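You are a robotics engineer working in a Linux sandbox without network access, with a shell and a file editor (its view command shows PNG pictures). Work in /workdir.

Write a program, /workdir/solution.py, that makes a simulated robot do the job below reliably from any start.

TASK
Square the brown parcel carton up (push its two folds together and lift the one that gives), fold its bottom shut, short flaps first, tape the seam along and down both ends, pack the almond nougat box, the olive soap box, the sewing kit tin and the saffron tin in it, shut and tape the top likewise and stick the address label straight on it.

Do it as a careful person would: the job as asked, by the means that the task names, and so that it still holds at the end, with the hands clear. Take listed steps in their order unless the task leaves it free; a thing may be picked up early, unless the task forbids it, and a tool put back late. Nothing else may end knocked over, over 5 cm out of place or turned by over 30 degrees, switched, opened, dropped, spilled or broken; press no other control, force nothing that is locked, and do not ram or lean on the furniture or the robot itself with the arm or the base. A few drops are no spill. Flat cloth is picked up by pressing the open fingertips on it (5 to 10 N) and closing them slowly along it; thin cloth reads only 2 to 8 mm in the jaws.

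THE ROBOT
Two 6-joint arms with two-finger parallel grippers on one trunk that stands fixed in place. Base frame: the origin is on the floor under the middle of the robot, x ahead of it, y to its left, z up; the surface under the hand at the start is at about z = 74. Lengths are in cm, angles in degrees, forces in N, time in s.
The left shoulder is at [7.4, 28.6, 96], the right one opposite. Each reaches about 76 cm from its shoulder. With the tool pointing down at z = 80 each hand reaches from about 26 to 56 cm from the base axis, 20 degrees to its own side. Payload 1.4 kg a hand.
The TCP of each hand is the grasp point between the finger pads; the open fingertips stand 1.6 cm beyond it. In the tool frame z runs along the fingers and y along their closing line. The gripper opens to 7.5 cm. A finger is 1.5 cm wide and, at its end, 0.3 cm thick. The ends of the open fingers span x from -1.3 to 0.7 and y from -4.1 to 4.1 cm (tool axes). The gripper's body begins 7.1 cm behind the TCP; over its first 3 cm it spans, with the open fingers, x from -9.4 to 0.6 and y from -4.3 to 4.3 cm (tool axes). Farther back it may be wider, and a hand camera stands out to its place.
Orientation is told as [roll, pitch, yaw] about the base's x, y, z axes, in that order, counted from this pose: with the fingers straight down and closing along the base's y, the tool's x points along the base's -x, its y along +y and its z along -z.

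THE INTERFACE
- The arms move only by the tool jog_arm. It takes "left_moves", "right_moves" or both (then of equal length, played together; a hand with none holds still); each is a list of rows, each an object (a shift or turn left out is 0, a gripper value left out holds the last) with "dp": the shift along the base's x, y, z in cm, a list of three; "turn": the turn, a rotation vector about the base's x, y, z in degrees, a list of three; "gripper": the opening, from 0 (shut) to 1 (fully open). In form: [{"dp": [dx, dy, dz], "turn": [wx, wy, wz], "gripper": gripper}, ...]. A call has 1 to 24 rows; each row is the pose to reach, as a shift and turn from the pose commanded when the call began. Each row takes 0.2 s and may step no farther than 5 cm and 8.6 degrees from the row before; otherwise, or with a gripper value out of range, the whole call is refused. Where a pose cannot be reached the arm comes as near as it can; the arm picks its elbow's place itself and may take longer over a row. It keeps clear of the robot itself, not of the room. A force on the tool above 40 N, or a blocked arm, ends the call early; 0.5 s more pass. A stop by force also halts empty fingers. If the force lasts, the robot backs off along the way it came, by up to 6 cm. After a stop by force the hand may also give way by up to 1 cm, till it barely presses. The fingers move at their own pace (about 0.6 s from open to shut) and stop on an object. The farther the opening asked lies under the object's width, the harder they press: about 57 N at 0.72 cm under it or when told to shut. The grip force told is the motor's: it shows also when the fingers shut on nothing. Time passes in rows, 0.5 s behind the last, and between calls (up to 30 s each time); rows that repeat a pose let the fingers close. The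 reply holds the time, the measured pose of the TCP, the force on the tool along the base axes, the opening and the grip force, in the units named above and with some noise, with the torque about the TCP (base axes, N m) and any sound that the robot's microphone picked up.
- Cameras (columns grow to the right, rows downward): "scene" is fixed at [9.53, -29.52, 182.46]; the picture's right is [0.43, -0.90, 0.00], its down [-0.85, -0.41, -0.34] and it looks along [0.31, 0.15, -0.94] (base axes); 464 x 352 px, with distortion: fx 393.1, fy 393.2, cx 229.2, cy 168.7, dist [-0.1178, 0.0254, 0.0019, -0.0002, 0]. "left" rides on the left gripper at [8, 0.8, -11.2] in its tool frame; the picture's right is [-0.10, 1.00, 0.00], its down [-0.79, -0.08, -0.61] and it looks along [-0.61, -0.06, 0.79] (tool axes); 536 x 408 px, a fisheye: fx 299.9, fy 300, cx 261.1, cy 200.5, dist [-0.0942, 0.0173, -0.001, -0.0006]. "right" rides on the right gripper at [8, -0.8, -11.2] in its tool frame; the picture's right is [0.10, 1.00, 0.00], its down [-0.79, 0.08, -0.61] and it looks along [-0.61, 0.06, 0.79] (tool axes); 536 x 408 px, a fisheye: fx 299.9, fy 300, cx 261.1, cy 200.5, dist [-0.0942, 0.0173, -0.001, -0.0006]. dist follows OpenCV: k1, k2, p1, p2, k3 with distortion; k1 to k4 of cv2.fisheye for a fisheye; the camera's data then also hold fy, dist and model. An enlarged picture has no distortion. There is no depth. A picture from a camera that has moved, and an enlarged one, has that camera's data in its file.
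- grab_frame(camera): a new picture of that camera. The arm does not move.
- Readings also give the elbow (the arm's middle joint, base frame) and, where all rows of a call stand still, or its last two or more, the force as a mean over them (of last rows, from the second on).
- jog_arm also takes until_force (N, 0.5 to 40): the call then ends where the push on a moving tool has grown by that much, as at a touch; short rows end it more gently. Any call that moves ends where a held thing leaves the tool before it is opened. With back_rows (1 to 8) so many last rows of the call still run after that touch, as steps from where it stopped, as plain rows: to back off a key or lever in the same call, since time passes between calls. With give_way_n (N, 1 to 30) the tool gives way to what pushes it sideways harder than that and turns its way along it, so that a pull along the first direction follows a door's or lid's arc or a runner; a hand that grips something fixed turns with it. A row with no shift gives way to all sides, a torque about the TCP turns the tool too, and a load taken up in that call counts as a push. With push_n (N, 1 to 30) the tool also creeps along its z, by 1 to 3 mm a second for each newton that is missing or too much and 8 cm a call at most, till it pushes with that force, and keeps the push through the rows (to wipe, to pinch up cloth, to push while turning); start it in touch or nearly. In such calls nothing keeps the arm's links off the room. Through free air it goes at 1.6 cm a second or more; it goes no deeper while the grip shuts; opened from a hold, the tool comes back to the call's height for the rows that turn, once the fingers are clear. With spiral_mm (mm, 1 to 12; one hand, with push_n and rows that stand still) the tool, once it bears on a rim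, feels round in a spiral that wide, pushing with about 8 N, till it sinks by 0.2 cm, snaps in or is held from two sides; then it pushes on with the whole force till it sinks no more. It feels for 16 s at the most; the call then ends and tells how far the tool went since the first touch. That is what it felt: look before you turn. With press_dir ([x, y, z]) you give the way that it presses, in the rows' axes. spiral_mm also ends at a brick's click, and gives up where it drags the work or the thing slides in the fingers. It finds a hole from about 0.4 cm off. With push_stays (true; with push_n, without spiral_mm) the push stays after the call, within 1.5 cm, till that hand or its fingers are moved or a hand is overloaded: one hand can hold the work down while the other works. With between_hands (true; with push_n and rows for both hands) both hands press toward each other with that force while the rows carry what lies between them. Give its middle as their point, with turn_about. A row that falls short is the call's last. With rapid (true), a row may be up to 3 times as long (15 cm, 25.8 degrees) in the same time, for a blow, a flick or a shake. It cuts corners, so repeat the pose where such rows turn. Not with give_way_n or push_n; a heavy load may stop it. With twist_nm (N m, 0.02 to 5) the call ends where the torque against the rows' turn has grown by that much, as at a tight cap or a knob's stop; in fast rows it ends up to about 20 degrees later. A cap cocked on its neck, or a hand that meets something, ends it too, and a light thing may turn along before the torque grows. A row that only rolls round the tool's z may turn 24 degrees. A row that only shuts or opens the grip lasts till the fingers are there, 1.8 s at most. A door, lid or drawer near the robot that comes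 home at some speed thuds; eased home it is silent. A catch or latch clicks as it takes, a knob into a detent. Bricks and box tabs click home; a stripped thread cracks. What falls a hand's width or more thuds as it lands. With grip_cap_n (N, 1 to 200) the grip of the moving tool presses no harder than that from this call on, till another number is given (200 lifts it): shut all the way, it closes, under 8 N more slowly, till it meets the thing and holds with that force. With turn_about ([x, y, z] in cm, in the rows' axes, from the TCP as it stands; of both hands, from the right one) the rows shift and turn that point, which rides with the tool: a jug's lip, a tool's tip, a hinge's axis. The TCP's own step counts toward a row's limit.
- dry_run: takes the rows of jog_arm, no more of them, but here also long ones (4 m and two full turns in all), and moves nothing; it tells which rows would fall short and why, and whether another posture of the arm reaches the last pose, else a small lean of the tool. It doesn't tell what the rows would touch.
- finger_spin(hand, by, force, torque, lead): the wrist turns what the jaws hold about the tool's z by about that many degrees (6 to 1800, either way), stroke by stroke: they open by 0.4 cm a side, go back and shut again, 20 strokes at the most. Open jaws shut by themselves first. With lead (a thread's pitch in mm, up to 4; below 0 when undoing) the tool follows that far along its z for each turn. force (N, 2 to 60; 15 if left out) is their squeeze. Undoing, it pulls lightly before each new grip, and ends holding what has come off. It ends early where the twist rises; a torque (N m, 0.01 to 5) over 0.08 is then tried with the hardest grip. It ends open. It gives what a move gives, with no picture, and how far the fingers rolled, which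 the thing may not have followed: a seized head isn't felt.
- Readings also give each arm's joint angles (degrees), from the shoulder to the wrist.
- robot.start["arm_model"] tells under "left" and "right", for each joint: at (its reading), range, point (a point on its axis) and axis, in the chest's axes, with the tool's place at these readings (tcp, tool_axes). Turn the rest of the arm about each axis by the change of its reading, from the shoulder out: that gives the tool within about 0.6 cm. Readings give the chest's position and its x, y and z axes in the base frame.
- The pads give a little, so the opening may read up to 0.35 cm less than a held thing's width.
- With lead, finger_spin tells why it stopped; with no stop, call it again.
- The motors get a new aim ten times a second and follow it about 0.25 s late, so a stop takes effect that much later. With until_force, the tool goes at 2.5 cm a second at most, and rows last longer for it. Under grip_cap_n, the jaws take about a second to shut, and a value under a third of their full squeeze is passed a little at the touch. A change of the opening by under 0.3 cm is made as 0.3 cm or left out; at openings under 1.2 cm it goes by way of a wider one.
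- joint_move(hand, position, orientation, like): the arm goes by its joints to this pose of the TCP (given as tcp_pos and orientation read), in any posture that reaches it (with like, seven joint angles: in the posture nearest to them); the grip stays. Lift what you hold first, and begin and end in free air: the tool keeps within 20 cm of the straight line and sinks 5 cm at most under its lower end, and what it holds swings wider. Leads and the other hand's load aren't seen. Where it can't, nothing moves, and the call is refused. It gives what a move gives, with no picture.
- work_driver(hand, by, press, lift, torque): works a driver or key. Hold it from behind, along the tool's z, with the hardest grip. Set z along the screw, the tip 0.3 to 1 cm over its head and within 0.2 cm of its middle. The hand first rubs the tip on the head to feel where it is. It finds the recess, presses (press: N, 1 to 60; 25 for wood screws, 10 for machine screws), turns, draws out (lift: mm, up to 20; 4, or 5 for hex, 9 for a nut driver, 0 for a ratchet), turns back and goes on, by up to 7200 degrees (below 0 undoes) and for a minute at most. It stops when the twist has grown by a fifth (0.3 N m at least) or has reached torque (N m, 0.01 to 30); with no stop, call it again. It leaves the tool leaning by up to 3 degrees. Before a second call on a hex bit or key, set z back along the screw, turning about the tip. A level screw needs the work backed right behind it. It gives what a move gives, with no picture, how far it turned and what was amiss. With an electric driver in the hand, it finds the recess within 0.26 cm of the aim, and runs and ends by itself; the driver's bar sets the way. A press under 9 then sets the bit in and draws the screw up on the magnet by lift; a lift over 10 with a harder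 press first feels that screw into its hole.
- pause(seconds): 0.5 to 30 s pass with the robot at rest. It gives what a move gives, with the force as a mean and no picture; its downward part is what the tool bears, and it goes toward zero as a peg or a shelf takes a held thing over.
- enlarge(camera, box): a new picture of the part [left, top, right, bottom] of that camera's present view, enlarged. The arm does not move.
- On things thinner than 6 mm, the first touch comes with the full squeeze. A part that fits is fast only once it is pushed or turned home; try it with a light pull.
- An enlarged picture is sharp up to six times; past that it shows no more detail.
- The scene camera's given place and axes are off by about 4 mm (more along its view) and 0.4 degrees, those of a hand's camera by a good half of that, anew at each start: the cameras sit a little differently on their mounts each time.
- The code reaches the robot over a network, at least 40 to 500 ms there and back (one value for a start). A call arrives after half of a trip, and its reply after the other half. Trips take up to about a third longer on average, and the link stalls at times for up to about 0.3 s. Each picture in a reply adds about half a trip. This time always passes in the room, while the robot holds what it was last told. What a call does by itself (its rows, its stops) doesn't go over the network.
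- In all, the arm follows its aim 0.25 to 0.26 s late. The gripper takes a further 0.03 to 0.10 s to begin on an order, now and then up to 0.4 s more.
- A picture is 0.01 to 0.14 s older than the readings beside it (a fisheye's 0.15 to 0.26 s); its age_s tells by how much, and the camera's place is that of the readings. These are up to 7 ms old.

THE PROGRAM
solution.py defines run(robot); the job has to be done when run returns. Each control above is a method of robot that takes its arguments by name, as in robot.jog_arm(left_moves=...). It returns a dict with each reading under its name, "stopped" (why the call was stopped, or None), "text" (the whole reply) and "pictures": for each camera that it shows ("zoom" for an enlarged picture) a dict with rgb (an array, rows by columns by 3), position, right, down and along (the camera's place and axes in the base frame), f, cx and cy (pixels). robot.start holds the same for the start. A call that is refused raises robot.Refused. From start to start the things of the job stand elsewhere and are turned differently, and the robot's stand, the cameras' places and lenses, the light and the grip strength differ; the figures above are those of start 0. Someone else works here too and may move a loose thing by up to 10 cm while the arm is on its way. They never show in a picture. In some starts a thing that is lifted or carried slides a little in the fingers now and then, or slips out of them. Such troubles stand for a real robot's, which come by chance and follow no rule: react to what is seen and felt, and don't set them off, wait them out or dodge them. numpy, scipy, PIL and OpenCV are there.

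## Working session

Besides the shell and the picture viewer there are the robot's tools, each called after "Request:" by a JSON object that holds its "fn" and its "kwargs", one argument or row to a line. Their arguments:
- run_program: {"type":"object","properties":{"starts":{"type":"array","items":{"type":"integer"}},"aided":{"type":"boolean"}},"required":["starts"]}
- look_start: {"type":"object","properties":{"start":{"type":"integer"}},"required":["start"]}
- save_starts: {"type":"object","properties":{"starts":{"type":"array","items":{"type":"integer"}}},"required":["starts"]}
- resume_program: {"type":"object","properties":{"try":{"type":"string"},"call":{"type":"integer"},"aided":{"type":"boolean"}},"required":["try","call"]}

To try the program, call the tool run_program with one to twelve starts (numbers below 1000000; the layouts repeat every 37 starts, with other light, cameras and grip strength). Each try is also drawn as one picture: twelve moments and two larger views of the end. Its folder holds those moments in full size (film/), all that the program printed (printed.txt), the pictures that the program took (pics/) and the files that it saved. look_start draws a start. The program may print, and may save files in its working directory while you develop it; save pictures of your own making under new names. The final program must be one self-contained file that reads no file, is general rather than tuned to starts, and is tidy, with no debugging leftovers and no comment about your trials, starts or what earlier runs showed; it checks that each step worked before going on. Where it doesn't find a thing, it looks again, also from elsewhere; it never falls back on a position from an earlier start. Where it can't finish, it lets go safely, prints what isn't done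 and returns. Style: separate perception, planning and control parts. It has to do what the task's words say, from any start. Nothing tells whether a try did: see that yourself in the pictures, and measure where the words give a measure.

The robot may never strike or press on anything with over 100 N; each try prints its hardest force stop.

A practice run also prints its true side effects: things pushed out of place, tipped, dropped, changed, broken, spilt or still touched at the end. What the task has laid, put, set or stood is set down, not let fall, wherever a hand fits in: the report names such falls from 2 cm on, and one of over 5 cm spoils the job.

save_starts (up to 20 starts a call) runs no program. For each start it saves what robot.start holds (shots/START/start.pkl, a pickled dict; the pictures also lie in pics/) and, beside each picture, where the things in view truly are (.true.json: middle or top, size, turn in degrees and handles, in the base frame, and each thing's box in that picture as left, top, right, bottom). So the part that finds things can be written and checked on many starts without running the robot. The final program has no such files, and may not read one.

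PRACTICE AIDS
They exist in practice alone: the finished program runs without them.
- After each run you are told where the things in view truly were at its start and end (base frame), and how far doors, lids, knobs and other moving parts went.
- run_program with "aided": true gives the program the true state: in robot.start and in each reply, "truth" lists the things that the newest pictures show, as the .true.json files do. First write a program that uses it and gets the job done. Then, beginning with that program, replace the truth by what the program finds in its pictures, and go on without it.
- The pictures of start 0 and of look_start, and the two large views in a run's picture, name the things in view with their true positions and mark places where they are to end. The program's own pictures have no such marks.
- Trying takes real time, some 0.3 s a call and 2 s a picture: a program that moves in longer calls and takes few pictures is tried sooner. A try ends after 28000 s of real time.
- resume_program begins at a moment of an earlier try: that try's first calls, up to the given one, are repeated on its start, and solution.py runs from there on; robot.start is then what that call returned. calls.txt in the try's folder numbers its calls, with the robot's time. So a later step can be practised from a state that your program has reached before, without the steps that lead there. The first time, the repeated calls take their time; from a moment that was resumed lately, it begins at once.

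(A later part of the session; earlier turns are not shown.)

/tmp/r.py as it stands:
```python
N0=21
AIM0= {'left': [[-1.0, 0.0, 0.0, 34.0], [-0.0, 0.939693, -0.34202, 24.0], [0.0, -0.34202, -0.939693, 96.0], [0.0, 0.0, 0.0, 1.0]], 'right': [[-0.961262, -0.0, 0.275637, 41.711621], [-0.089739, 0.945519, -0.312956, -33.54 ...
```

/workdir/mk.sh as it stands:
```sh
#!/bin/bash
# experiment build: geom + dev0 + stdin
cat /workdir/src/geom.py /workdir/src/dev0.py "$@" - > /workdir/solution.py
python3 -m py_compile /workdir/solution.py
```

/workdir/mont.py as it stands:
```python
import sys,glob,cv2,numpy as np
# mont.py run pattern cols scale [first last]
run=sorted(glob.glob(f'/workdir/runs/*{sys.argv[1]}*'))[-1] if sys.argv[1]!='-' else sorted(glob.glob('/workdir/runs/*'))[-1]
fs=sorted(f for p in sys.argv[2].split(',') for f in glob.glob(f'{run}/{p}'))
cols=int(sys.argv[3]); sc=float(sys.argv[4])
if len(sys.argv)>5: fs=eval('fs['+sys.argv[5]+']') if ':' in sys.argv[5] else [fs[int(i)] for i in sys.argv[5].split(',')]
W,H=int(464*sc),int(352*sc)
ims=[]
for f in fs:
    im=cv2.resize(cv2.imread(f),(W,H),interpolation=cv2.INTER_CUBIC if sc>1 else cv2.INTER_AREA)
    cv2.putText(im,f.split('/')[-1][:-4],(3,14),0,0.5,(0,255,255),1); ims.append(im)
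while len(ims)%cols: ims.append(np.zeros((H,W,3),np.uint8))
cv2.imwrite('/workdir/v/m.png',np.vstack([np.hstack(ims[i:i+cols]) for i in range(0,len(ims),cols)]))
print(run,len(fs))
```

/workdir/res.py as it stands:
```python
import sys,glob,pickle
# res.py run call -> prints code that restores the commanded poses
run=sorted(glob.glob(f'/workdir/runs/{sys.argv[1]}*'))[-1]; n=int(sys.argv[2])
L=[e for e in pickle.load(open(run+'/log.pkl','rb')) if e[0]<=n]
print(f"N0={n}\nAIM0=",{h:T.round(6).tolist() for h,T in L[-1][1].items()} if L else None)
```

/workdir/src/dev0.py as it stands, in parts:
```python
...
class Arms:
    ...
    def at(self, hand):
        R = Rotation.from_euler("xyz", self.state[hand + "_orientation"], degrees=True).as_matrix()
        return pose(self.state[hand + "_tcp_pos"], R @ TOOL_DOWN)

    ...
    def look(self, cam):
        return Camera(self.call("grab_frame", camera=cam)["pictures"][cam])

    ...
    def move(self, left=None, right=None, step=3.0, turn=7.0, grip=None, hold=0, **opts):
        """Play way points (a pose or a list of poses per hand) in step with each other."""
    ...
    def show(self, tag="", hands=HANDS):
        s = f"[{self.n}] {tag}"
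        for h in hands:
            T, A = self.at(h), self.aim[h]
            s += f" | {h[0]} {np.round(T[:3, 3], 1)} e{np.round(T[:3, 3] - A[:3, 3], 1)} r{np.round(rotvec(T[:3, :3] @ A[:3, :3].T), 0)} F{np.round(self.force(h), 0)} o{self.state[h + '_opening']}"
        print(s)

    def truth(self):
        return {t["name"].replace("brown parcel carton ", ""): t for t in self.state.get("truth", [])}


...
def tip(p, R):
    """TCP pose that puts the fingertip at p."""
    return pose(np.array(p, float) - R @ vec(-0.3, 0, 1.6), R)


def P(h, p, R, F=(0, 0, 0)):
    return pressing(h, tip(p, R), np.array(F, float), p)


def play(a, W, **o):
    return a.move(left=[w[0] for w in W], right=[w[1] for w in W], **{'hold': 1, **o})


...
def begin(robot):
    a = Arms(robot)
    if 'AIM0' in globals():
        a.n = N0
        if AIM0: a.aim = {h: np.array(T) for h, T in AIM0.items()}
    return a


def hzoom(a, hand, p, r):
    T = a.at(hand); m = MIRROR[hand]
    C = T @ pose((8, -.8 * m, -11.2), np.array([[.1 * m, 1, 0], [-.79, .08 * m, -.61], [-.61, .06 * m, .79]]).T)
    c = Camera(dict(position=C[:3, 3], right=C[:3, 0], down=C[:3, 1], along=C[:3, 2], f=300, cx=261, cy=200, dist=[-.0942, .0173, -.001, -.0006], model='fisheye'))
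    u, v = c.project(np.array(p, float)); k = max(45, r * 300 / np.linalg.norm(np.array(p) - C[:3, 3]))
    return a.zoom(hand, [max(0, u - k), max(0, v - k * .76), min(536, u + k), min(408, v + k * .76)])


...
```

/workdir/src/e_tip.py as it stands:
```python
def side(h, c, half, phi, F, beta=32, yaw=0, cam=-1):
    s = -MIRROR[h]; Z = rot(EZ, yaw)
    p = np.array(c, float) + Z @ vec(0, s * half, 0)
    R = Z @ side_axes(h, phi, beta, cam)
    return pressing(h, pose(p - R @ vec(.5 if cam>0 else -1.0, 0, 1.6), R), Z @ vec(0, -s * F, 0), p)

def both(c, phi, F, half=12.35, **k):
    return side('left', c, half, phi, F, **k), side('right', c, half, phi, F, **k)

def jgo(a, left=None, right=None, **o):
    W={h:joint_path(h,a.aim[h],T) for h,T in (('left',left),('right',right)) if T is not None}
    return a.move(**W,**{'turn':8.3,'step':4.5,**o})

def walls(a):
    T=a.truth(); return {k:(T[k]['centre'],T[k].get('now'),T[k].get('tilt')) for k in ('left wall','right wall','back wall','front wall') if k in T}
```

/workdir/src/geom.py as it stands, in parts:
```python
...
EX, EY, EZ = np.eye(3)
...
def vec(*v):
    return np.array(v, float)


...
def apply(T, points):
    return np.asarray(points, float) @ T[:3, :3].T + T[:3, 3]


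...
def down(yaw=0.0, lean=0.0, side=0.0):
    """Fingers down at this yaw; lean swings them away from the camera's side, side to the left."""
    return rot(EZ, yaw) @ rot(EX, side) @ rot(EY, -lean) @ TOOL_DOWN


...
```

Request:
{"fn": "resume_program", "kwargs": {
  "try": "042_start7",
  "call": 21,
  "aided": true
}}

```text
start 7: the program ran to its end; ended at 61 s after 15 calls; force stops 0; side effects: parcel right is still touched; parcel back is still touched; picture: runs/043_start7/film.png
truly, at the start (base frame, cm): brown parcel carton middle [46.0, 4.5, 74.2], turned -90.0 degrees; almond nougat box middle [60.4, -43.7, 75.3], turned -1.0 degrees; brown parcel carton inside top [41.5, 4.5, 82.8], turned -90.0 degrees; olive soap box middle [39.0, -31.2, 75.7], turned -88.0 degrees; sewing kit tin middle [51.2, -30.5, 75.2], turned -71.0 degrees; saffron tin middle [36.4, -46.7, 75.2], turned -98.0 degrees; address label middle [50.5, 42.5, 81.5], turned -90.0 degrees; drawer front panel middle [38.3, -70.0, 77.6], turned -90.0 degrees; softener insert middle [42.5, -53.6, 75.9], turned -87.0 degrees; label feeder middle [53.1, 42.5, 77.7], turned -90.0 degrees; liquid detergent gate middle [55.0, -54.0, 76.8], turned -85.0 degrees; red tape gun middle [49.4, 26.5, 76.9], turned 0.0 degrees; soap drawer body middle [54.6, -70.0, 76.4], turned -90.0 degrees; bleach insert middle [41.5, -85.9, 75.9], turned -94.0 degrees; brown parcel carton left bottom flap middle [37.0, 8.0, 74.9], turned to 0.0 degrees (shut 90.0, open 0.0); brown parcel carton left wall middle [46.0, 8.0, 74.9], turned to 2.0 degrees (shut 90.0, open 0.0)
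truly, at the end (base frame, cm): almond nougat box middle [60.4, -43.7, 75.3], turned -1.0 degrees; olive soap box middle [39.0, -31.2, 75.7], turned -88.0 degrees; saffron tin middle [36.4, -46.7, 75.2], turned -98.0 degrees; brown parcel carton back wall middle [41.9, -3.2, 90.4], turned to 111.5 degrees (shut 90.0, open 0.0); brown parcel carton right wall middle [41.9, -12.2, 82.2], turned to 68.5 degrees (shut 90.0, open 0.0); brown parcel carton left wall middle [42.0, 12.1, 82.3], turned to 68.5 degrees (shut 90.0, open 0.0); brown parcel carton back top flap middle [51.3, -3.2, 90.4], turned to 0.1 degrees (shut 90.0, open 0.0); brown parcel carton right top flap middle [50.9, -12.2, 82.2], turned to -0.1 degrees (shut 90.0, open 0.0); brown parcel carton left top flap middle [51.0, 12.1, 82.3], turned to -0.0 degrees (shut 90.0, open 0.0); brown parcel carton right bottom flap middle [32.9, -12.1, 82.2], turned to 1.3 degrees (shut 90.0, open 0.0); brown parcel carton back bottom flap middle [32.6, -3.1, 90.4], turned to 0.1 degrees (shut 90.0, open 0.0); brown parcel carton left bottom flap middle [33.0, 12.2, 82.3], turned to -0.1 degrees (shut 90.0, open 0.0); brown parcel carton front bottom flap middle [32.6, 3.1, 74.2], turned to 0.0 degrees (shut 90.0, open 0.0); red tape gun middle [49.4, 26.5, 76.9], turned 0.0 degrees; carton leaflet middle [80.9, -4.0, 87.3], turned -90.0 degrees; label feeder middle [53.1, 42.5, 77.7], turned -90.0 degrees
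truly, parts that move: brown parcel carton left bottom flap turns from 90 (shut) to 0 (open) degrees: 0 at the start, -0.1 to 0 on the way, -0.1 at the end; brown parcel carton left wall turns from 90 (shut) to 0 (open) degrees: 2 at the start, 2 to 135 on the way, 68.5 at the end; brown parcel carton right wall turns from 90 (shut) to 0 (open) degrees: 25.2 at the start, 25.2 to 135 on the way, 68.5 at the end; brown parcel carton back wall turns from 90 (shut) to 0 (open) degrees: 154.8 at the start, 45 to 154.8 on the way, 111.5 at the end; brown parcel carton left top flap turns from 90 (shut) to 0 (open) degrees: -0 at the start, -0 to -0 on the way, -0 at the end; brown parcel carton right bottom flap turns from 90 (shut) to 0 (open) degrees: -0 at the start, -0 to 1.3 on the way, 1.3 at the end; brown parcel carton back bottom flap turns from 90 (shut) to 0 (open) degrees: -0.1 at the start, -0.1 to 0.1 on the way, 0.1 at the end; brown parcel carton back top flap turns from 90 (shut) to 0 (open) degrees: -0 at the start, -0 to 0.1 on the way, 0.1 at the end
[23] squeezed | l [42.   9.2 83.3] e[ 0.8  1.7 -0.6] r[2. 1. 5.] F[0. 6. 1.] o7.5 | r [ 41.8 -18.   82.8] e[ 0.8 -1.5 -0.6] r[-2.  1. -4.] F[-0. -4. -0.] o7.5
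[24]  {'left wall': 74.3, 'right wall': 74.3} [38.0, -2.4, 84.8] -87.0
[27] lifted | l [41.6  8.2 87.4] e[ 0.5  0.7 -0.5] r[1. 0. 2.] F[ 1.  2. -2.] o7.5 | r [ 41.4 -17.4  87. ] e[ 0.4 -0.9 -0.4] r[-1.  0. -2.] F[-0. -1. -2.] o7.5
[28]  {'left wall': 61.8, 'right wall': 61.8} None None
[29] phi 65 | l [41.3  7.8 93.2] e[-0.2  0.2 -0.4] r[1. 0. 0.] F[-1. -0. -0.] o7.5 | r [ 41.6 -16.8  93. ] e[ 0.1 -0.3 -0.3] r[-1. -0. -1.] F[-1. -1. -1.] o7.5
[30]  {'right wall': 59.2, 'left wall': 59.2} None None
{'left wall': ([42.3, 7.8, 82.8], 59.2, None), 'right wall': ([44.4, -14.6, 91.9], 59.2, None), 'back wall': ([43.5, -4.6, 95.9], 120.8, None)}
[31] phi 95 | l [41.9  7.7 92.3] e[-0.   0.1 -0. ] r[ 0. -0. -0.] F[-2.  0. -1.] o7.5 | r [ 41.9 -16.9  91.9] e[-0.1 -0.4 -0.2] r[-1. -0. -0.] F[-3.  0. -0.] o7.5
[32]  {'right wall': 70.2, 'left wall': 70.2} [37.5, 3.1, 82.8] -90.0
{'left wall': ([42.0, 12.4, 82.4], 70.2, None), 'right wall': ([41.9, -12.0, 82.3], 70.2, None), 'back wall': ([41.9, -2.7, 90.6], 109.8, None)}
  !! out of reach right -11.3 [  1.  54.  63.  99.  27. -91.]
  !! SHORT call 33 8 1.9
[33] phi 125 | l [42.8  6.9 93.3] e[ 0.5 -0.8  2.5] r[-4. -2.  1.] F[-4. -1.  4.] o7.49 | r [ 42.7 -16.8  92.8] e[ 0.2 -0.4  2.1] r[ 1. -9. -2.] F[-3. -4.  6.] o7.49
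[34]  {'right wall': 68.5, 'left wall': 68.5} [37.5, 3.1, 82.8] -90.0
{'left wall': ([42.0, 12.1, 82.3], 68.5, None), 'right wall': ([41.9, -12.2, 82.2], 68.5, None), 'back wall': ([41.9, -3.2, 90.4], 111.5, None)}
```

```bash
cd /workdir; python3 mont.py - 'pics/*.png' 3 1.0 -9:
```

```text
/workdir/runs/043_start7 9
```

View /workdir/v/m.png

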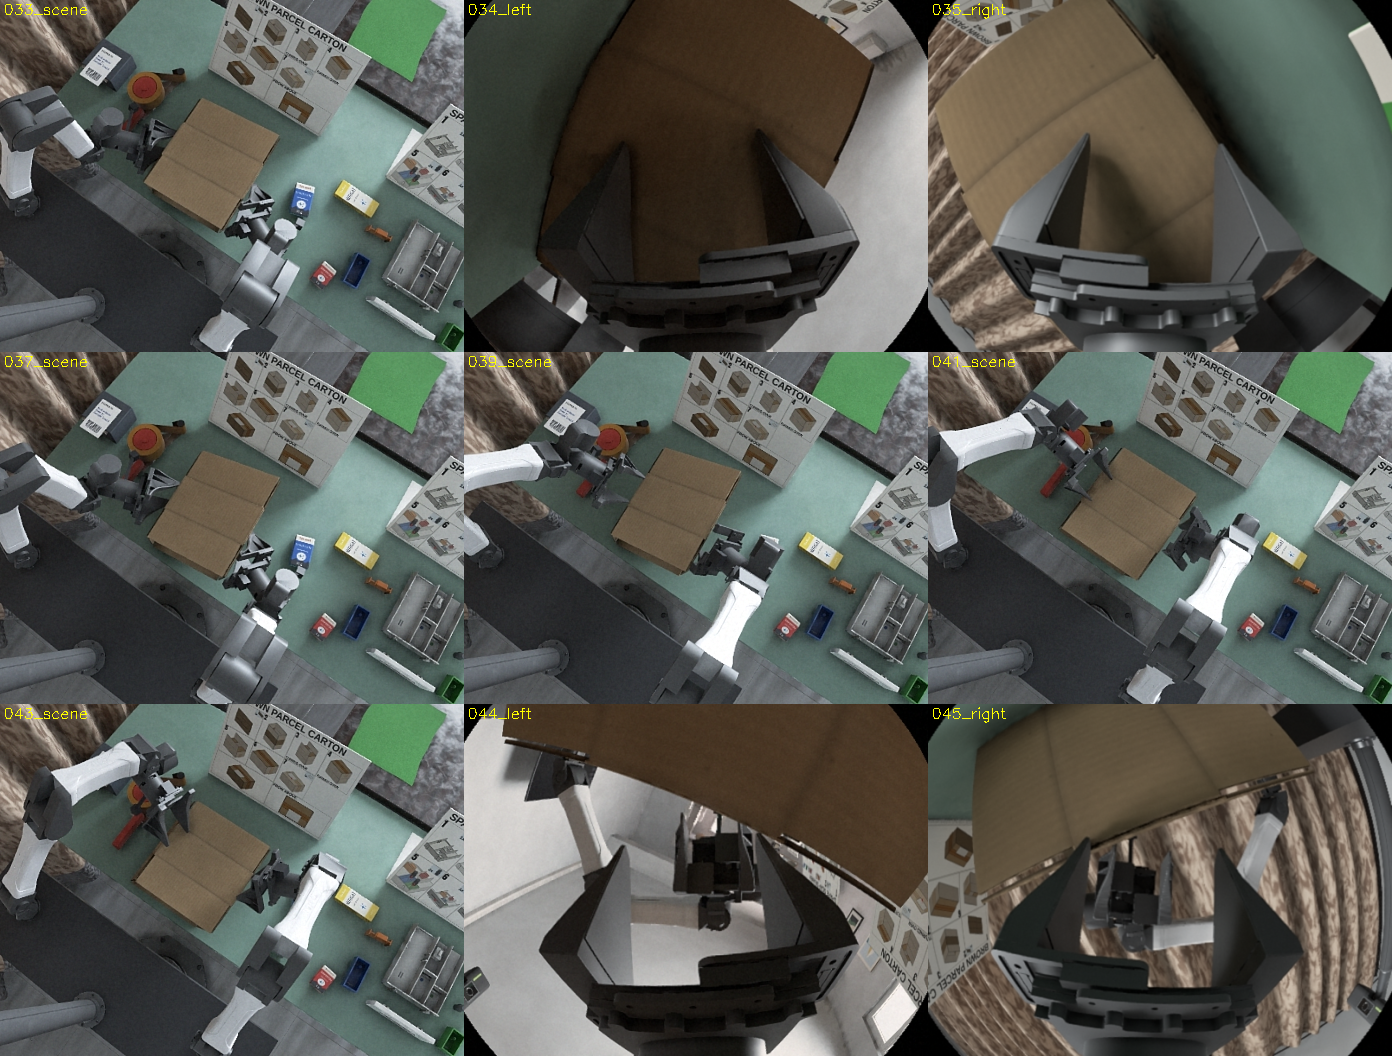

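```bash
cd /workdir; ./mk.sh <<'EOF'
def run(robot):
    a=begin(robot)
    p=vec(38,8,75.2); pr=vec(42,-18,75.4)
    a.move(left=[tip(p+16*EZ,down())],right=[tip(pr+16*EZ,down())],grip={'left':7.5,'right':7.5})
    a.move(right=[P('right',pr,down(),(0,0,-20))],step=1.5)
    for w in (7.5,0):
      for lean,sd in ((0,0),(8,0),(16,0),(28,0),(-8,0),(-16,0),(-28,0)) if w else ((0,0),(0,-15),(0,-30)):
        R=down(0,lean,sd)
        a.move(left=[tip(p+2*EZ,R)],grip={'left':w})
        s=f'w {w} lean {lean} side {sd}:'
        a.move(left=[P('left',p,R,(0,0,-8))],step=1.5)
        for d in (6,-6):
            a.move(left=[P('left',p+d*EY,R,(0,0,-8))],step=1,hold=3)
            F=np.array(a.state.get('left_mean force',[0,0,1])); s+=f'  F{F} y {apply(a.at("left"),(0,0,1.6))[1]-p[1]:.1f} mu {abs(F[1]/F[2]):.2f}'
        print(s)
        a.move(left=[tip(p-3*EY+2*EZ,R)])
EOF
```

```text
(no output)
```

Request:
{"fn": "run_program", "kwargs": {
  "starts": [7],
  "aided": true
}}

```text
start 7: the program ran to its end; ended at 100 s after 52 calls; force stops 0; side effects: parcel back is still touched; parcel back bottom is still touched; picture: runs/044_start7/film.png
truly, at the start (base frame, cm): brown parcel carton middle [46.0, 4.5, 74.2], turned -90.0 degrees; almond nougat box middle [60.4, -43.7, 75.3], turned -1.0 degrees; brown parcel carton inside top [41.5, 4.5, 82.8], turned -90.0 degrees; olive soap box middle [39.0, -31.2, 75.7], turned -88.0 degrees; sewing kit tin middle [51.2, -30.5, 75.2], turned -71.0 degrees; saffron tin middle [36.4, -46.7, 75.2], turned -98.0 degrees; address label middle [50.5, 42.5, 81.5], turned -90.0 degrees; drawer front panel middle [38.3, -70.0, 77.6], turned -90.0 degrees; softener insert middle [42.5, -53.6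, 75.9], turned -87.0 degrees; label feeder middle [53.1, 42.5, 77.7], turned -90.0 degrees; liquid detergent gate middle [55.0, -54.0, 76.8], turned -85.0 degrees; red tape gun middle [49.4, 26.5, 76.9], turned 0.0 degrees; soap drawer body middle [54.6, -70.0, 76.4], turned -90.0 degrees; bleach insert middle [41.5, -85.9, 75.9], turned -94.0 degrees; brown parcel carton left bottom flap middle [37.0, 8.0, 74.9], turned to 0.0 degrees (shut 90.0, open 0.0); brown parcel carton left wall middle [46.0, 8.0, 74.9], turned to 2.0 degrees (shut 90.0, open 0.0)
truly, at the end (base frame, cm): brown parcel carton middle [45.6, 4.5, 74.6], turned -86.0 degrees; almond nougat box middle [60.4, -43.7, 75.3], turned -1.0 degrees; brown parcel carton inside top [41.2, 3.9, 83.3], turned -86.0 degrees; olive soap box middle [39.0, -31.2, 75.7], turned -88.0 degrees; sewing kit tin middle [51.0, -31.0, 75.2], turned -73.0 degrees; saffron tin middle [36.4, -46.7, 75.2], turned -98.0 degrees; address label middle [50.5, 42.5, 81.5], turned -90.0 degrees; brown parcel carton left bottom flap middle [36.4, 7.3, 75.4], turned to 0.4 degrees (shut 90.0, open 0.0); brown parcel carton front bottom flap middle [36.2, 3.8, 74.6], turned to -0.0 degrees (shut 90.0, open 0.0); brown parcel carton back bottom flap middle [37.5, -13.2, 75.0], turned to 0.3 degrees (shut 90.0, open 0.0); brown parcel carton back wall middle [46.9, -12.4, 75.0], turned to 178.0 degrees (shut 90.0, open 0.0); brown parcel carton left wall middle [45.3, 8.0, 75.4], turned to 2.0 degrees (shut 90.0, open 0.0); brown parcel carton back top flap middle [56.3, -11.7, 75.0], turned to 0.0 degrees (shut 90.0, open 0.0); brown parcel carton left top flap middle [54.3, 8.7, 75.4], turned to 0.0 degrees (shut 90.0, open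 0.0); brown parcel carton front top flap middle [54.9, 5.2, 74.6], turned to 0.0 degrees (shut 90.0, open 0.0); red tape gun middle [49.4, 26.5, 76.9], turned 0.0 degrees
truly, parts that move: brown parcel carton left bottom flap turns from 90 (shut) to 0 (open) degrees: 0 at the start, 0 to 0.4 on the way, 0.4 at the end; brown parcel carton left wall turns from 90 (shut) to 0 (open) degrees: 2 at the start, 2 to 2 on the way, 2 at the end; brown parcel carton front bottom flap turns from 90 (shut) to 0 (open) degrees: 0 at the start, -0.1 to 0.1 on the way, -0 at the end; brown parcel carton right wall turns from 90 (shut) to 0 (open) degrees: 2 at the start, 2 to 2 on the way, 2 at the end; brown parcel carton right bottom flap turns from 90 (shut) to 0 (open) degrees: -0 at the start, -0.1 to 0.1 on the way, 0 at the end; brown parcel carton back wall turns from 90 (shut) to 0 (open) degrees: 178 at the start, 178 to 178 on the way, 178 at the end; brown parcel carton back bottom flap turns from 90 (shut) to 0 (open) degrees: 0 at the start, 0 to 0.4 on the way, 0.3 at the end; brown parcel carton back top flap turns from 90 (shut) to 0 (open) degrees: 0 at the start, 0 to 0 on the way, 0 at the end
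w 7.5 lean 0 side 0:  F[ 1.7  -3.89  5.61] y 4.3 mu 0.69  F[-2.54  8.68 11.33] y -1.8 mu 0.77
w 7.5 lean 8 side 0:  F[ 1.39 -3.69  5.36] y 4.2 mu 0.69  F[-1.29  9.12 11.95] y -0.4 mu 0.76
w 7.5 lean 16 side 0:  F[ 1.86 -4.21  6.13] y 4.0 mu 0.69  F[-0.47  9.83 13.86] y 0.3 mu 0.71
w 7.5 lean 28 side 0:  F[ 0.15 -5.52  7.71] y 3.2 mu 0.72  F[-0.82 12.7  20.8 ] y 1.8 mu 0.61
w 7.5 lean -8 side 0:  F[ 0.71 -3.22  5.26] y 4.4 mu 0.61  F[-2.76  7.31  8.62] y -3.0 mu 0.85
w 7.5 lean -16 side 0:  F[ 2.7  -4.68  5.66] y 4.3 mu 0.83  F[-3.6   7.72  8.52] y -3.0 mu 0.91
  !! out of reach left -4.2 [26. 76. 37. 92. 78. 24.]
  !! out of reach left -1.8 [26. 77. 37. 90. 78. 24.]
  !! out of reach left -10.2 [32. 92. 14. 95. 78. 29.]
  !! SHORT call 36 15 2.6
w 7.5 lean -28 side 0:  F[ 2.81 -5.07  5.71] y 3.6 mu 0.89  F[ 2.81 -5.07  5.71] y -4.1 mu 0.89
  !! out of reach left -15.4 [ 30.  88.  14. 103.  77.  27.]
w 0 lean 0 side 0:  F[ 1.9  -4.88  5.32] y 5.7 mu 0.92  F[-2.12  6.64  8.06] y 0.2 mu 0.82
w 0 lean 0 side -15:  F[ 1.05 -4.05  4.88] y 6.5 mu 0.83  F[-1.97  9.98 13.42] y 1.8 mu 0.74
w 0 lean 0 side -30:  F[ 0.94 -3.45  4.62] y 7.0 mu 0.75  F[-1.47 21.65 25.77] y 5.7 mu 0.84
```

```bash
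cd /workdir
./mk.sh /tmp/r.py src/e_tip.py <<'EOF'
def run(robot):
    a=begin(robot)
    c=vec(42.35,-4.4,82.8)
    jgo(a,*both(c+6*EZ,35,0,18),grip={'left':7.5,'right':7.5})
    play(a,[both(c,35,0,15)],step=1.5,hold=1)
    for half,F in ((14,0),(13.3,0),(12.8,0),(12.35,0),(12.35,2),(12.35,4),(12.35,7)):
        play(a,[both(c,35,F,half)],step=.5,hold=2); a.look('scene'); a.show(f'{half} {F}'); print('    ',walls(a))
        if F in(0,4) and half<12.5: hzoom(a,'right',apply(a.at('right'),(0,0,1.6)),8); hzoom(a,'left',apply(a.at('left'),(0,0,1.6)),8)
EOF
```

```text
(no output)
```

Request:
{"fn": "resume_program", "kwargs": {
  "try": "042_start7",
  "call": 21,
  "aided": true
}}

```text
start 7: the program ran to its end; ended at 62 s after 20 calls; force stops 0; side effects: parcel right is still touched; parcel left is still touched; picture: runs/045_start7/film.png
truly, at the start (base frame, cm): brown parcel carton middle [46.0, 4.5, 74.2], turned -90.0 degrees; almond nougat box middle [60.4, -43.7, 75.3], turned -1.0 degrees; brown parcel carton inside top [41.5, 4.5, 82.8], turned -90.0 degrees; olive soap box middle [39.0, -31.2, 75.7], turned -88.0 degrees; sewing kit tin middle [51.2, -30.5, 75.2], turned -71.0 degrees; saffron tin middle [36.4, -46.7, 75.2], turned -98.0 degrees; address label middle [50.5, 42.5, 81.5], turned -90.0 degrees; drawer front panel middle [38.3, -70.0, 77.6], turned -90.0 degrees; softener insert middle [42.5, -53.6, 75.9], turned -87.0 degrees; label feeder middle [53.1, 42.5, 77.7], turned -90.0 degrees; liquid detergent gate middle [55.0, -54.0, 76.8], turned -85.0 degrees; red tape gun middle [49.4, 26.5, 76.9], turned 0.0 degrees; soap drawer body middle [54.6, -70.0, 76.4], turned -90.0 degrees; bleach insert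 middle [41.5, -85.9, 75.9], turned -94.0 degrees; brown parcel carton left bottom flap middle [37.0, 8.0, 74.9], turned to 0.0 degrees (shut 90.0, open 0.0); brown parcel carton left wall middle [46.0, 8.0, 74.9], turned to 2.0 degrees (shut 90.0, open 0.0)
truly, at the end (base frame, cm): brown parcel carton middle [42.3, -3.7, 74.4], turned -88.0 degrees; almond nougat box middle [60.4, -43.7, 75.3], turned -1.0 degrees; olive soap box middle [39.0, -31.2, 75.7], turned -88.0 degrees; sewing kit tin middle [51.2, -30.5, 75.2], turned -71.0 degrees; saffron tin middle [36.4, -46.7, 75.2], turned -98.0 degrees; address label middle [50.5, 42.5, 81.5], turned -90.0 degrees; brown parcel carton right wall middle [42.7, -16.6, 83.2], turned to 84.0 degrees (shut 90.0, open 0.0); brown parcel carton left wall middle [41.9, 7.7, 82.9], turned to 84.0 degrees (shut 90.0, open 0.0); brown parcel carton left top flap middle [50.9, 8.0, 82.9], turned to -0.0 degrees (shut 90.0, open 0.0); brown parcel carton right bottom flap middle [33.7, -16.9, 83.2], turned to -0.0 degrees (shut 90.0, open 0.0); brown parcel carton right top flap middle [51.7, -16.3, 83.2], turned to -0.1 degrees (shut 90.0, open 0.0); brown parcel carton left bottom flap middle [33.0, 7.4, 82.9], turned to -0.1 degrees (shut 90.0, open 0.0); brown parcel carton back wall middle [42.4, -5.2, 91.7], turned to 96.0 degrees (shut 90.0, open 0.0); brown parcel carton front top flap middle [51.7, -3.4, 74.4], turned to 0.1 degrees (shut 90.0, open 0.0); brown parcel carton back bottom flap middle [33.0, -5.5, 91.7], turned to -0.0 degrees (shut 90.0, open 0.0); brown parcel carton front bottom flap middle [32.9, -4.0, 74.4], turned to 0.1 degrees (shut 90.0, open 0.0)
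truly, parts that move: brown parcel carton left bottom flap turns from 90 (shut) to 0 (open) degrees: 0 at the start, -0.1 to 0 on the way, -0.1 at the end; brown parcel carton left wall turns from 90 (shut) to 0 (open) degrees: 2 at the start, 2 to 84 on the way, 84 at the end; brown parcel carton right wall turns from 90 (shut) to 0 (open) degrees: 79.4 at the start, 79.4 to 84 on the way, 84 at the end; brown parcel carton right bottom flap turns from 90 (shut) to 0 (open) degrees: -0 at the start, -0 to -0 on the way, -0 at the end; brown parcel carton right top flap turns from 90 (shut) to 0 (open) degrees: -0.1 at the start, -0.1 to -0.1 on the way, -0.1 at the end; brown parcel carton left top flap turns from 90 (shut) to 0 (open) degrees: -0 at the start, -0 to -0 on the way, -0 at the end; brown parcel carton back wall turns from 90 (shut) to 0 (open) degrees: 100.6 at the start, 96 to 100.6 on the way, 96 at the end; brown parcel carton back bottom flap turns from 90 (shut) to 0 (open) degrees: -0 at the start, -0 to -0 on the way, -0 at the end
[25] 14 0 | l [42.3 11.6 82.8] e[-0.1  0.1  0. ] r[-0.  0. -0.] F[-0.  1.  1.] o7.5 | r [ 42.4 -20.5  82.9] e[ 0.1 -0.2  0.1] r[-0. -0. -0.] F[ 1. -1.  2.] o7.5
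     {'left wall': ([42.1, 7.8, 82.8], 79.4, None), 'right wall': ([42.6, -16.6, 82.7], 79.4, None), 'back wall': ([42.4, -6.0, 91.3], 100.6, None)}
[27] 13.3 0 | l [42.3 11.  82.8] e[-0.1  0.2 -0. ] r[ 0.  0. -0.] F[-1.  1. -0.] o7.5 | r [ 42.4 -19.7  82.9] e[ 0.1 -0.1  0.1] r[-0. -0. -0.] F[ 0. -1.  0.] o7.5
     {'left wall': ([42.1, 7.8, 82.8], 79.4, None), 'right wall': ([42.6, -16.6, 82.7], 79.4, None), 'back wall': ([42.4, -6.0, 91.3], 100.6, None)}
[29] 12.8 0 | l [42.1 10.4 82.7] e[-0.2  0.2 -0.1] r[-0.  0. -0.] F[-1.  1.  2.] o7.5 | r [ 42.4 -19.1  83. ] e[ 0.  -0.1  0.2] r[-0. -0.  0.] F[-0. -1.  1.] o7.5
     {'left wall': ([42.1, 7.8, 82.8], 79.4, None), 'right wall': ([42.6, -16.6, 82.7], 79.4, None), 'back wall': ([42.4, -6.0, 91.3], 100.6, None)}
[31] 12.35 0 | l [42.3 10.1 82.7] e[-0.1  0.3 -0.1] r[0. 0. 0.] F[-0.  2.  1.] o7.5 | r [ 42.4 -18.9  82.9] e[ 0.  -0.3  0.1] r[-0.  0. -0.] F[-0. -1.  1.] o7.5
     {'left wall': ([42.1, 7.8, 82.8], 79.6, None), 'right wall': ([42.6, -16.6, 82.7], 79.6, None), 'back wall': ([42.4, -5.9, 91.3], 100.4, None)}
[35] 12.35 2 | l [42.2  9.8 82.8] e[ 0.1  0.6 -0.3] r[1. 0. 1.] F[1. 1. 0.] o7.5 | r [ 42.1 -18.6  82.7] e[ 0.1 -0.6 -0.2] r[-1.  0. -1.] F[-1. -1. -0.] o7.5
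     {'left wall': ([41.9, 7.8, 82.8], 83.0, None), 'right wall': ([43.5, -16.5, 82.8], 83.0, None), 'back wall': ([42.8, -5.4, 91.4], 97.0, None)}
[37] 12.35 4 | l [42.2  9.6 83. ] e[ 0.5  1.1 -0.5] r[1. 1. 3.] F[0. 4. 1.] o7.5 | r [ 42.  -18.5  82.7] e[ 0.4 -1.1 -0.5] r[-1.  1. -3.] F[ 0. -3.  0.] o7.5
     {'left wall': ([41.9, 7.8, 82.8], 83.8, None), 'right wall': ([43.4, -16.5, 82.8], 83.8, None), 'back wall': ([42.7, -5.3, 91.4], 96.2, None)}
[41] 12.35 7 | l [42.2  9.4 83.2] e[ 1.   1.9 -0.7] r[2. 1. 5.] F[-0.  5.  1.] o7.5 | r [ 42.  -18.4  82.7] e[ 0.9 -1.9 -0.7] r[-2.  1. -6.] F[ 0. -6. -0.] o7.5
     {'left wall': ([41.9, 7.7, 82.9], 84.0, None), 'right wall': ([42.7, -16.6, 83.2], 84.0, None), 'back wall': ([42.4, -5.2, 91.7], 96.0, None)}
```

```bash
cd /workdir; python3 mont.py - 'pics/*zoom.png' 4 0.75 -4:
```

```text
/workdir/runs/045_start7 4
```

View /workdir/v/m.png

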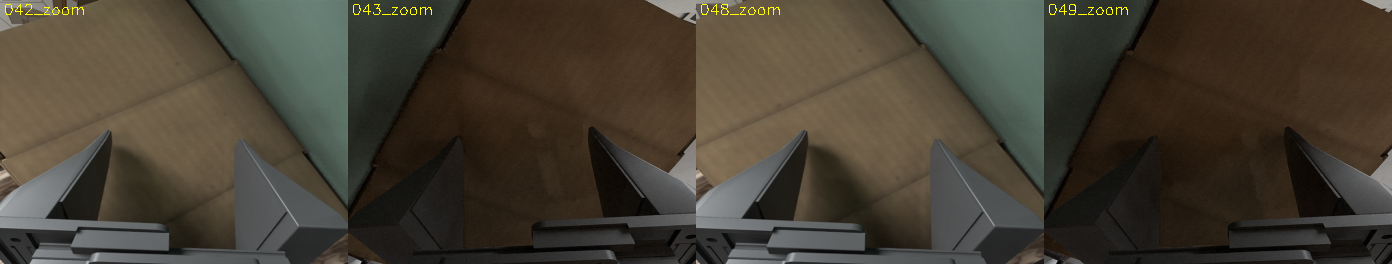

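```bash
cd /workdir; python3 res.py 045_start7 41 > /tmp/r.py
./mk.sh /tmp/r.py src/e_tip.py <<'EOF'
def run(robot):
    a=begin(robot)
    c=vec(42.35,-4.4,82.8)
    for dz,p in ((0,35),(1.5,35),(3,35),(4.5,40),(6,45),(7,50),(8,60),(8,70),(8,80),(8,90)):
        play(a,[both(c+dz*EZ,p,7)],step=.4,turn=1.5,hold=4 if dz==0 else 1); a.look('scene'); a.show(f'{dz} {p}'); T=a.truth()
        print('    ',[(k[:8],T[k]['centre'],T[k]['now']) for k in ('left wall','right wall','left bottom flap','right bottom flap') if k in T])
EOF
```

```text
(no output)
```

Request:
{"fn": "resume_program", "kwargs": {
  "try": "045_start7",
  "call": 41,
  "aided": true
}}

```text
start 7: the program ran to its end; ended at 81 s after 20 calls; force stops 0; side effects: parcel back is still touched; parcel right bottom is still touched; parcel back bottom is still touched; picture: runs/046_start7/film.png
truly, at the start (base frame, cm): brown parcel carton middle [46.0, 4.5, 74.2], turned -90.0 degrees; almond nougat box middle [60.4, -43.7, 75.3], turned -1.0 degrees; brown parcel carton inside top [41.5, 4.5, 82.8], turned -90.0 degrees; olive soap box middle [39.0, -31.2, 75.7], turned -88.0 degrees; sewing kit tin middle [51.2, -30.5, 75.2], turned -71.0 degrees; saffron tin middle [36.4, -46.7, 75.2], turned -98.0 degrees; address label middle [50.5, 42.5, 81.5], turned -90.0 degrees; drawer front panel middle [38.3, -70.0, 77.6], turned -90.0 degrees; softener insert middle [42.5, -53.6, 75.9], turned -87.0 degrees; label feeder middle [53.1, 42.5, 77.7], turned -90.0 degrees; liquid detergent gate middle [55.0, -54.0, 76.8], turned -85.0 degrees; red tape gun middle [49.4, 26.5, 76.9], turned 0.0 degrees; soap drawer body middle [54.6, -70.0, 76.4], turned -90.0 degrees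; bleach insert middle [41.5, -85.9, 75.9], turned -94.0 degrees; brown parcel carton left bottom flap middle [37.0, 8.0, 74.9], turned to 0.0 degrees (shut 90.0, open 0.0); brown parcel carton left wall middle [46.0, 8.0, 74.9], turned to 2.0 degrees (shut 90.0, open 0.0)
truly, at the end (base frame, cm): brown parcel carton middle [46.2, -1.3, 79.4], turned -76.0 degrees; almond nougat box middle [60.4, -43.7, 75.3], turned -1.0 degrees; saffron tin middle [36.4, -46.7, 75.2], turned -98.0 degrees; address label middle [50.5, 42.5, 81.5], turned -90.0 degrees; brown parcel carton right bottom flap middle [41.0, -15.0, 93.5], turned to 3.4 degrees (shut 90.0, open 0.0); brown parcel carton right wall middle [49.8, -13.4, 92.8], turned to 55.3 degrees (shut 90.0, open 0.0); brown parcel carton left wall middle [44.5, 8.2, 83.1], turned to 55.3 degrees (shut 90.0, open 0.0); brown parcel carton left bottom flap middle [35.7, 6.4, 83.7], turned to -0.1 degrees (shut 90.0, open 0.0); brown parcel carton back bottom flap middle [38.9, -5.8, 97.2], turned to -0.9 degrees (shut 90.0, open 0.0); brown parcel carton back wall middle [48.1, -3.9, 96.4], turned to 124.7 degrees (shut 90.0, open 0.0); brown parcel carton left top flap middle [53.3, 10.1, 82.4], turned to -0.1 degrees (shut 90.0, open 0.0); brown parcel carton back top flap middle [57.2, -2.0, 95.7], turned to 0.0 degrees (shut 90.0, open 0.0); brown parcel carton right top flap middle [58.6, -11.6, 92.1], turned to -0.1 degrees (shut 90.0, open 0.0); brown parcel carton front bottom flap middle [37.1, -3.2, 80.1], turned to 0.1 degrees (shut 90.0, open 0.0); brown parcel carton front top flap middle [55.4, 0.8, 79.0], turned to 3.8 degrees (shut 90.0, open 0.0); red tape gun middle [49.4, 26.5, 76.9], turned 0.0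 degrees
truly, parts that move: brown parcel carton left bottom flap turns from 90 (shut) to 0 (open) degrees: 0 at the start, -0.1 to 0 on the way, -0.1 at the end; brown parcel carton left wall turns from 90 (shut) to 0 (open) degrees: 2 at the start, 2 to 84 on the way, 55.3 at the end; brown parcel carton right wall turns from 90 (shut) to 0 (open) degrees: 79.4 at the start, 55.3 to 84 on the way, 55.3 at the end; brown parcel carton right bottom flap turns from 90 (shut) to 0 (open) degrees: -0 at the start, -0 to 3.4 on the way, 3.4 at the end; brown parcel carton right top flap turns from 90 (shut) to 0 (open) degrees: -0.1 at the start, -0.1 to -0.1 on the way, -0.1 at the end; brown parcel carton left top flap turns from 90 (shut) to 0 (open) degrees: -0 at the start, -0.1 to -0 on the way, -0.1 at the end; brown parcel carton back wall turns from 90 (shut) to 0 (open) degrees: 100.6 at the start, 96 to 124.7 on the way, 124.7 at the end; brown parcel carton back bottom flap turns from 90 (shut) to 0 (open) degrees: -0 at the start, -0.9 to -0 on the way, -0.9 at the end
-18.2  85.7] e[ 0.9 -1.7 -0.7] r[-2.  1. -5.] F[-1. -4. -2.] o7.5
     [('left wal', [42.0, 7.6, 82.8], 74.7), ('right wa', [43.1, -16.5, 86.8], 74.7), ('left bot', [33.0, 7.2, 82.8], -0.1), ('right bo', [34.1, -16.9, 86.7], 0.0)]
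[49] 4.5 40 | l [41.8  8.7 87.8] e[ 0.6  1.2 -0.6] r[1. 0. 3.] F[-0.  5. -0.] o7.5 | r [ 41.7 -17.8  87.4] e[ 0.6 -1.3 -0.6] r[-2.  1. -3.] F[-2. -4. -1.] o7.5
     [('left wal', [42.1, 7.5, 82.8], 67.7), ('right wa', [43.5, -16.0, 88.9], 67.7), ('left bot', [33.1, 7.0, 82.8], -0.1), ('right bo', [34.5, -16.5, 88.9], 0.4)]
[51] 6 45 | l [41.5  8.3 89.3] e[ 0.3  0.7 -0.7] r[1. 0. 2.] F[-1.  2. -1.] o7.5 | r [ 41.4 -17.3  88.9] e[ 0.2 -0.8 -0.7] r[-1.  1. -2.] F[-1. -2. -1.] o7.5
     [('left wal', [42.2, 7.6, 82.8], 61.9), ('right wa', [44.5, -15.4, 90.4], 61.9), ('left bot', [33.2, 6.8, 82.8], -0.1), ('right bo', [35.5, -16.2, 90.4], 0.5)]
[53] 7 50 | l [41.2  8.  90.5] e[-0.   0.4 -0.5] r[1. 1. 1.] F[-1.  2.  0.] o7.5 | r [ 41.4 -17.1  90. ] e[ 0.1 -0.6 -0.6] r[-1.  1. -2.] F[-3. -1. -1.] o7.5
     [('left wal', [42.2, 7.9, 82.7], 60.6), ('right wa', [45.7, -14.9, 90.6], 60.6), ('left bot', [33.3, 6.5, 82.7], -0.1), ('right bo', [36.8, -16.2, 90.6], 0.6)]
[55] 8 60 | l [41.3  7.8 91.8] e[-0.2  0.2 -0.3] r[0. 0. 0.] F[-0.  1. -0.] o7.5 | r [ 41.4 -16.8  91.5] e[-0.  -0.4 -0.3] r[-1.  0. -1.] F[-2. -1. -1.] o7.5
     [('left wal', [42.6, 8.1, 82.9], 58.9), ('right wa', [46.1, -14.5, 91.3], 58.9), ('left bot', [33.7, 6.8, 83.1], -0.1), ('right bo', [37.2, -15.7, 91.5], 1.5)]
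[57] 8 70 | l [41.6  7.8 91.9] e[-0.   0.1 -0.2] r[0. 0. 0.] F[-5. -0.  1.] o7.5 | r [ 41.5 -16.8  91.7] e[-0.1 -0.3 -0.1] r[-1. -0. -0.] F[-2. -2. -0.] o7.5
     [('left wal', [43.4, 8.4, 82.9], 58.6), ('right wa', [47.1, -14.2, 91.3], 58.6), ('left bot', [34.5, 7.0, 83.2], -0.1), ('right bo', [38.2, -15.4, 91.6], 2.4)]
[59] 8 80 | l [42.1  7.6 92.6] e[ 0.4 -0.   0.5] r[-0. -2.  0.] F[-2.  0.  1.] o7.5 | r [ 41.5 -16.7  91.5] e[-0.3 -0.3 -0.3] r[-1. -0. -0.] F[-1. -2. -1.] o7.5
     [('left wal', [44.0, 8.3, 83.1], 57.7), ('right wa', [48.3, -14.0, 91.8], 57.7), ('left bot', [35.2, 6.9, 83.7], -0.1), ('right bo', [39.4, -15.2, 92.4], 2.4)]
[61] 8 90 | l [42.7  7.5 93. ] e[ 0.8 -0.1  0.9] r[-1. -4.  0.] F[-2.  0.  1.] o7.5 | r [ 41.7 -16.8  91.6] e[-0.2 -0.3 -0.3] r[-1. -0.  0.] F[-2. -0. -1.] o7.5
     [('left wal', [44.5, 8.2, 83.1], 55.3), ('right wa', [49.8, -13.4, 92.8], 55.3), ('left bot', [35.7, 6.4, 83.7], -0.1), ('right bo', [41.0, -15.0, 93.5], 3.4)]
```

```bash
cd /workdir; ./mk.sh <<'EOF'
def run(robot):
    a=begin(robot)
    pr=vec(42,-10,75.4)
    a.move(left=[tip(vec(44,10,91),down())],right=[tip(pr+16*EZ,down())],grip={'left':7.5,'right':0})
    a.move(right=[P('right',pr,down(),(0,0,-20))],step=1.5)
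    for w,p,lean in ((7.5,vec(45,9,75.2),28),(7.5,vec(45,9,75.2),0),(0,vec(45,9,75.2),0),(7.5,vec(37,9,75.2),-20)):
        R=down(0,lean,0)
        a.move(left=[tip(p+2*EZ,R)],grip={'left':w})
        s=f'w {w} p {p} lean {lean}:'
        a.move(left=[P('left',p,R,(0,0,-8))],step=1.5)
        for d in (4*EY,-4*EY,0*EY,3.5*EX,-3.5*EX):
            a.move(left=[P('left',p+d,R,(0,0,-8))],step=1,hold=3)
            F=np.array(a.state.get('left_mean force',[0,0,1])); s+=f'\n   {d} F{F} moved {np.round(apply(a.at("left"),(0,0,1.6))-p,1)} mu {np.hypot(*F[:2])/abs(F[2]):.2f}'
        print(s)
        a.move(left=[tip(p+2*EZ,R)])
EOF
```

```text
(no output)
```

Request:
{"fn": "run_program", "kwargs": {
  "starts": [7]
}}

```text
start 7: the program ran to its end; ended at 68 s after 34 calls; force stops 0; side effects: parcel back is still touched; parcel back bottom is still touched; picture: runs/047_start7/film.png
truly, at the start (base frame, cm): brown parcel carton middle [46.0, 4.5, 74.2], turned -90.0 degrees; almond nougat box middle [60.4, -43.7, 75.3], turned -1.0 degrees; brown parcel carton inside top [41.5, 4.5, 82.8], turned -90.0 degrees; olive soap box middle [39.0, -31.2, 75.7], turned -88.0 degrees; sewing kit tin middle [51.2, -30.5, 75.2], turned -71.0 degrees; saffron tin middle [36.4, -46.7, 75.2], turned -98.0 degrees; address label middle [50.5, 42.5, 81.5], turned -90.0 degrees; drawer front panel middle [38.3, -70.0, 77.6], turned -90.0 degrees; softener insert middle [42.5, -53.6, 75.9], turned -87.0 degrees; label feeder middle [53.1, 42.5, 77.7], turned -90.0 degrees; liquid detergent gate middle [55.0, -54.0, 76.8], turned -85.0 degrees; red tape gun middle [49.4, 26.5, 76.9], turned 0.0 degrees; soap drawer body middle [54.6, -70.0, 76.4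], turned -90.0 degrees; bleach insert middle [41.5, -85.9, 75.9], turned -94.0 degrees; brown parcel carton left bottom flap middle [37.0, 8.0, 74.9], turned to 0.0 degrees (shut 90.0, open 0.0); brown parcel carton left wall middle [46.0, 8.0, 74.9], turned to 2.0 degrees (shut 90.0, open 0.0)
truly, at the end (base frame, cm): brown parcel carton middle [42.9, 5.4, 74.6], turned -76.0 degrees; almond nougat box middle [60.4, -43.7, 75.3], turned -1.0 degrees; brown parcel carton inside top [38.7, 4.0, 83.3], turned -76.0 degrees; olive soap box middle [39.0, -31.2, 75.7], turned -88.0 degrees; sewing kit tin middle [51.2, -30.5, 75.2], turned -71.0 degrees; saffron tin middle [36.4, -46.7, 75.2], turned -98.0 degrees; address label middle [50.5, 42.5, 81.5], turned -90.0 degrees; brown parcel carton back bottom flap middle [38.0, -13.4, 75.0], turned to 0.4 degrees (shut 90.0, open 0.0); brown parcel carton back wall middle [47.1, -11.1, 75.0], turned to 178.0 degrees (shut 90.0, open 0.0); brown parcel carton left wall middle [42.1, 8.8, 75.4], turned to 2.0 degrees (shut 90.0, open 0.0); brown parcel carton left bottom flap middle [33.3, 6.6, 75.4], turned to 0.2 degrees (shut 90.0, open 0.0); brown parcel carton front bottom flap middle [33.8, 3.1, 74.6], turned to 0.1 degrees (shut 90.0, open 0.0); brown parcel carton left top flap middle [50.8, 11.0, 75.4], turned to 0.0 degrees (shut 90.0, open 0.0); brown parcel carton back top flap middle [56.2, -8.8, 75.0], turned to 0.0 degrees (shut 90.0, open 0.0); brown parcel carton front top flap middle [52.0, 7.7, 74.6], turned to 0.0 degrees (shut 90.0, open 0.0); red tape gun middle [49.4, 26.5, 76.9], turned 0.0 degrees
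truly, parts that move: brown parcel carton left bottom flap turns from 90 (shut) to 0 (open) degrees: 0 at the start, 0 to 0.3 on the way, 0.2 at the end; brown parcel carton left wall turns from 90 (shut) to 0 (open) degrees: 2 at the start, 2 to 2 on the way, 2 at the end; brown parcel carton back wall turns from 90 (shut) to 0 (open) degrees: 178 at the start, 178 to 178 on the way, 178 at the end; brown parcel carton back bottom flap turns from 90 (shut) to 0 (open) degrees: 0 at the start, 0 to 0.4 on the way, 0.4 at the end; brown parcel carton right bottom flap turns from 90 (shut) to 0 (open) degrees: -0 at the start, -0 to 0.1 on the way, 0 at the end; brown parcel carton right wall turns from 90 (shut) to 0 (open) degrees: 2 at the start, 2 to 2 on the way, 2 at the end; brown parcel carton front bottom flap turns from 90 (shut) to 0 (open) degrees: 0 at the start, 0 to 0.1 on the way, 0.1 at the end; brown parcel carton left top flap turns from 90 (shut) to 0 (open) degrees: 0 at the start, 0 to 0 on the way, 0 at the end
w 7.5 p [45.   9.  75.2] lean 28:
   [0. 4. 0.] F[ 0.39 -5.2   7.44] moved [-0.5  1.3  0.3] mu 0.70
   [-0. -4. -0.] F[-3.02  9.52 16.53] moved [-0.9  0.3  0.9] mu 0.60
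   [0. 0. 0.] F[-0.35  1.26 13.93] moved [-0.8  0.6  0.5] mu 0.09
   [3.5 0.  0. ] F[-7.63  4.32 18.84] moved [-0.3  1.   0.3] mu 0.47
   [-3.5 -0.  -0. ] F[5.01 1.61 7.18] moved [-1.4  0.6  0.7] mu 0.73
w 7.5 p [45.   9.  75.2] lean 0:
   [0. 4. 0.] F[ 2.79 -4.71  5.51] moved [-0.2  2.4 -0.4] mu 0.99
   [-0. -4. -0.] F[-4.8   8.87  9.13] moved [-0.6 -0.7  0.1] mu 1.10
   [0. 0. 0.] F[ 3.66 -1.48  7.66] moved [-0.4 -0.1 -0.2] mu 0.52
   [3.5 0.  0. ] F[-8.67  2.21  8.05] moved [-0.   0.  -0.3] mu 1.11
   [-3.5 -0.  -0. ] F[ 5.88 -0.05  5.86] moved [-2.  -0.1 -0.2] mu 1.00
w 0 p [45.   9.  75.2] lean 0:
   [0. 4. 0.] F[ 3.31 -4.83  4.37] moved [-0.4  2.2 -0.4] mu 1.34
   [-0. -4. -0.] F[-3.67  6.44  7.4 ] moved [-0.7 -0.4 -0.4] mu 1.00
   [0. 0. 0.] F[ 4.23 -2.5   7.24] moved [-0.5  0.1 -0.3] mu 0.68
   [3.5 0.  0. ] F[-8.94  1.25  6.28] moved [ 0.1  0.2 -0.4] mu 1.44
   [-3.5 -0.  -0. ] F[ 6.68 -1.04  5.74] moved [-1.6 -0.  -0.2] mu 1.18
w 7.5 p [37.   9.  75.2] lean -20:
   [0. 4. 0.] F[ 2.8  -4.59  5.75] moved [ 0.5  2.5 -0.4] mu 0.94
   [-0. -4. -0.] F[-4.06  7.02  7.38] moved [-0.1 -1.6 -0.2] mu 1.10
   [0. 0. 0.] F[ 3.29 -4.84  6.32] moved [ 0.  -1.1 -0.4] mu 0.93
   [3.5 0.  0. ] F[-7.01  1.05  5.86] moved [ 2.2 -0.4 -0.4] mu 1.21
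   [-3.5 -0.  -0. ] F[ 5.76 -3.01  8.31] moved [-1.  -0.9 -0.3] mu 0.78
```

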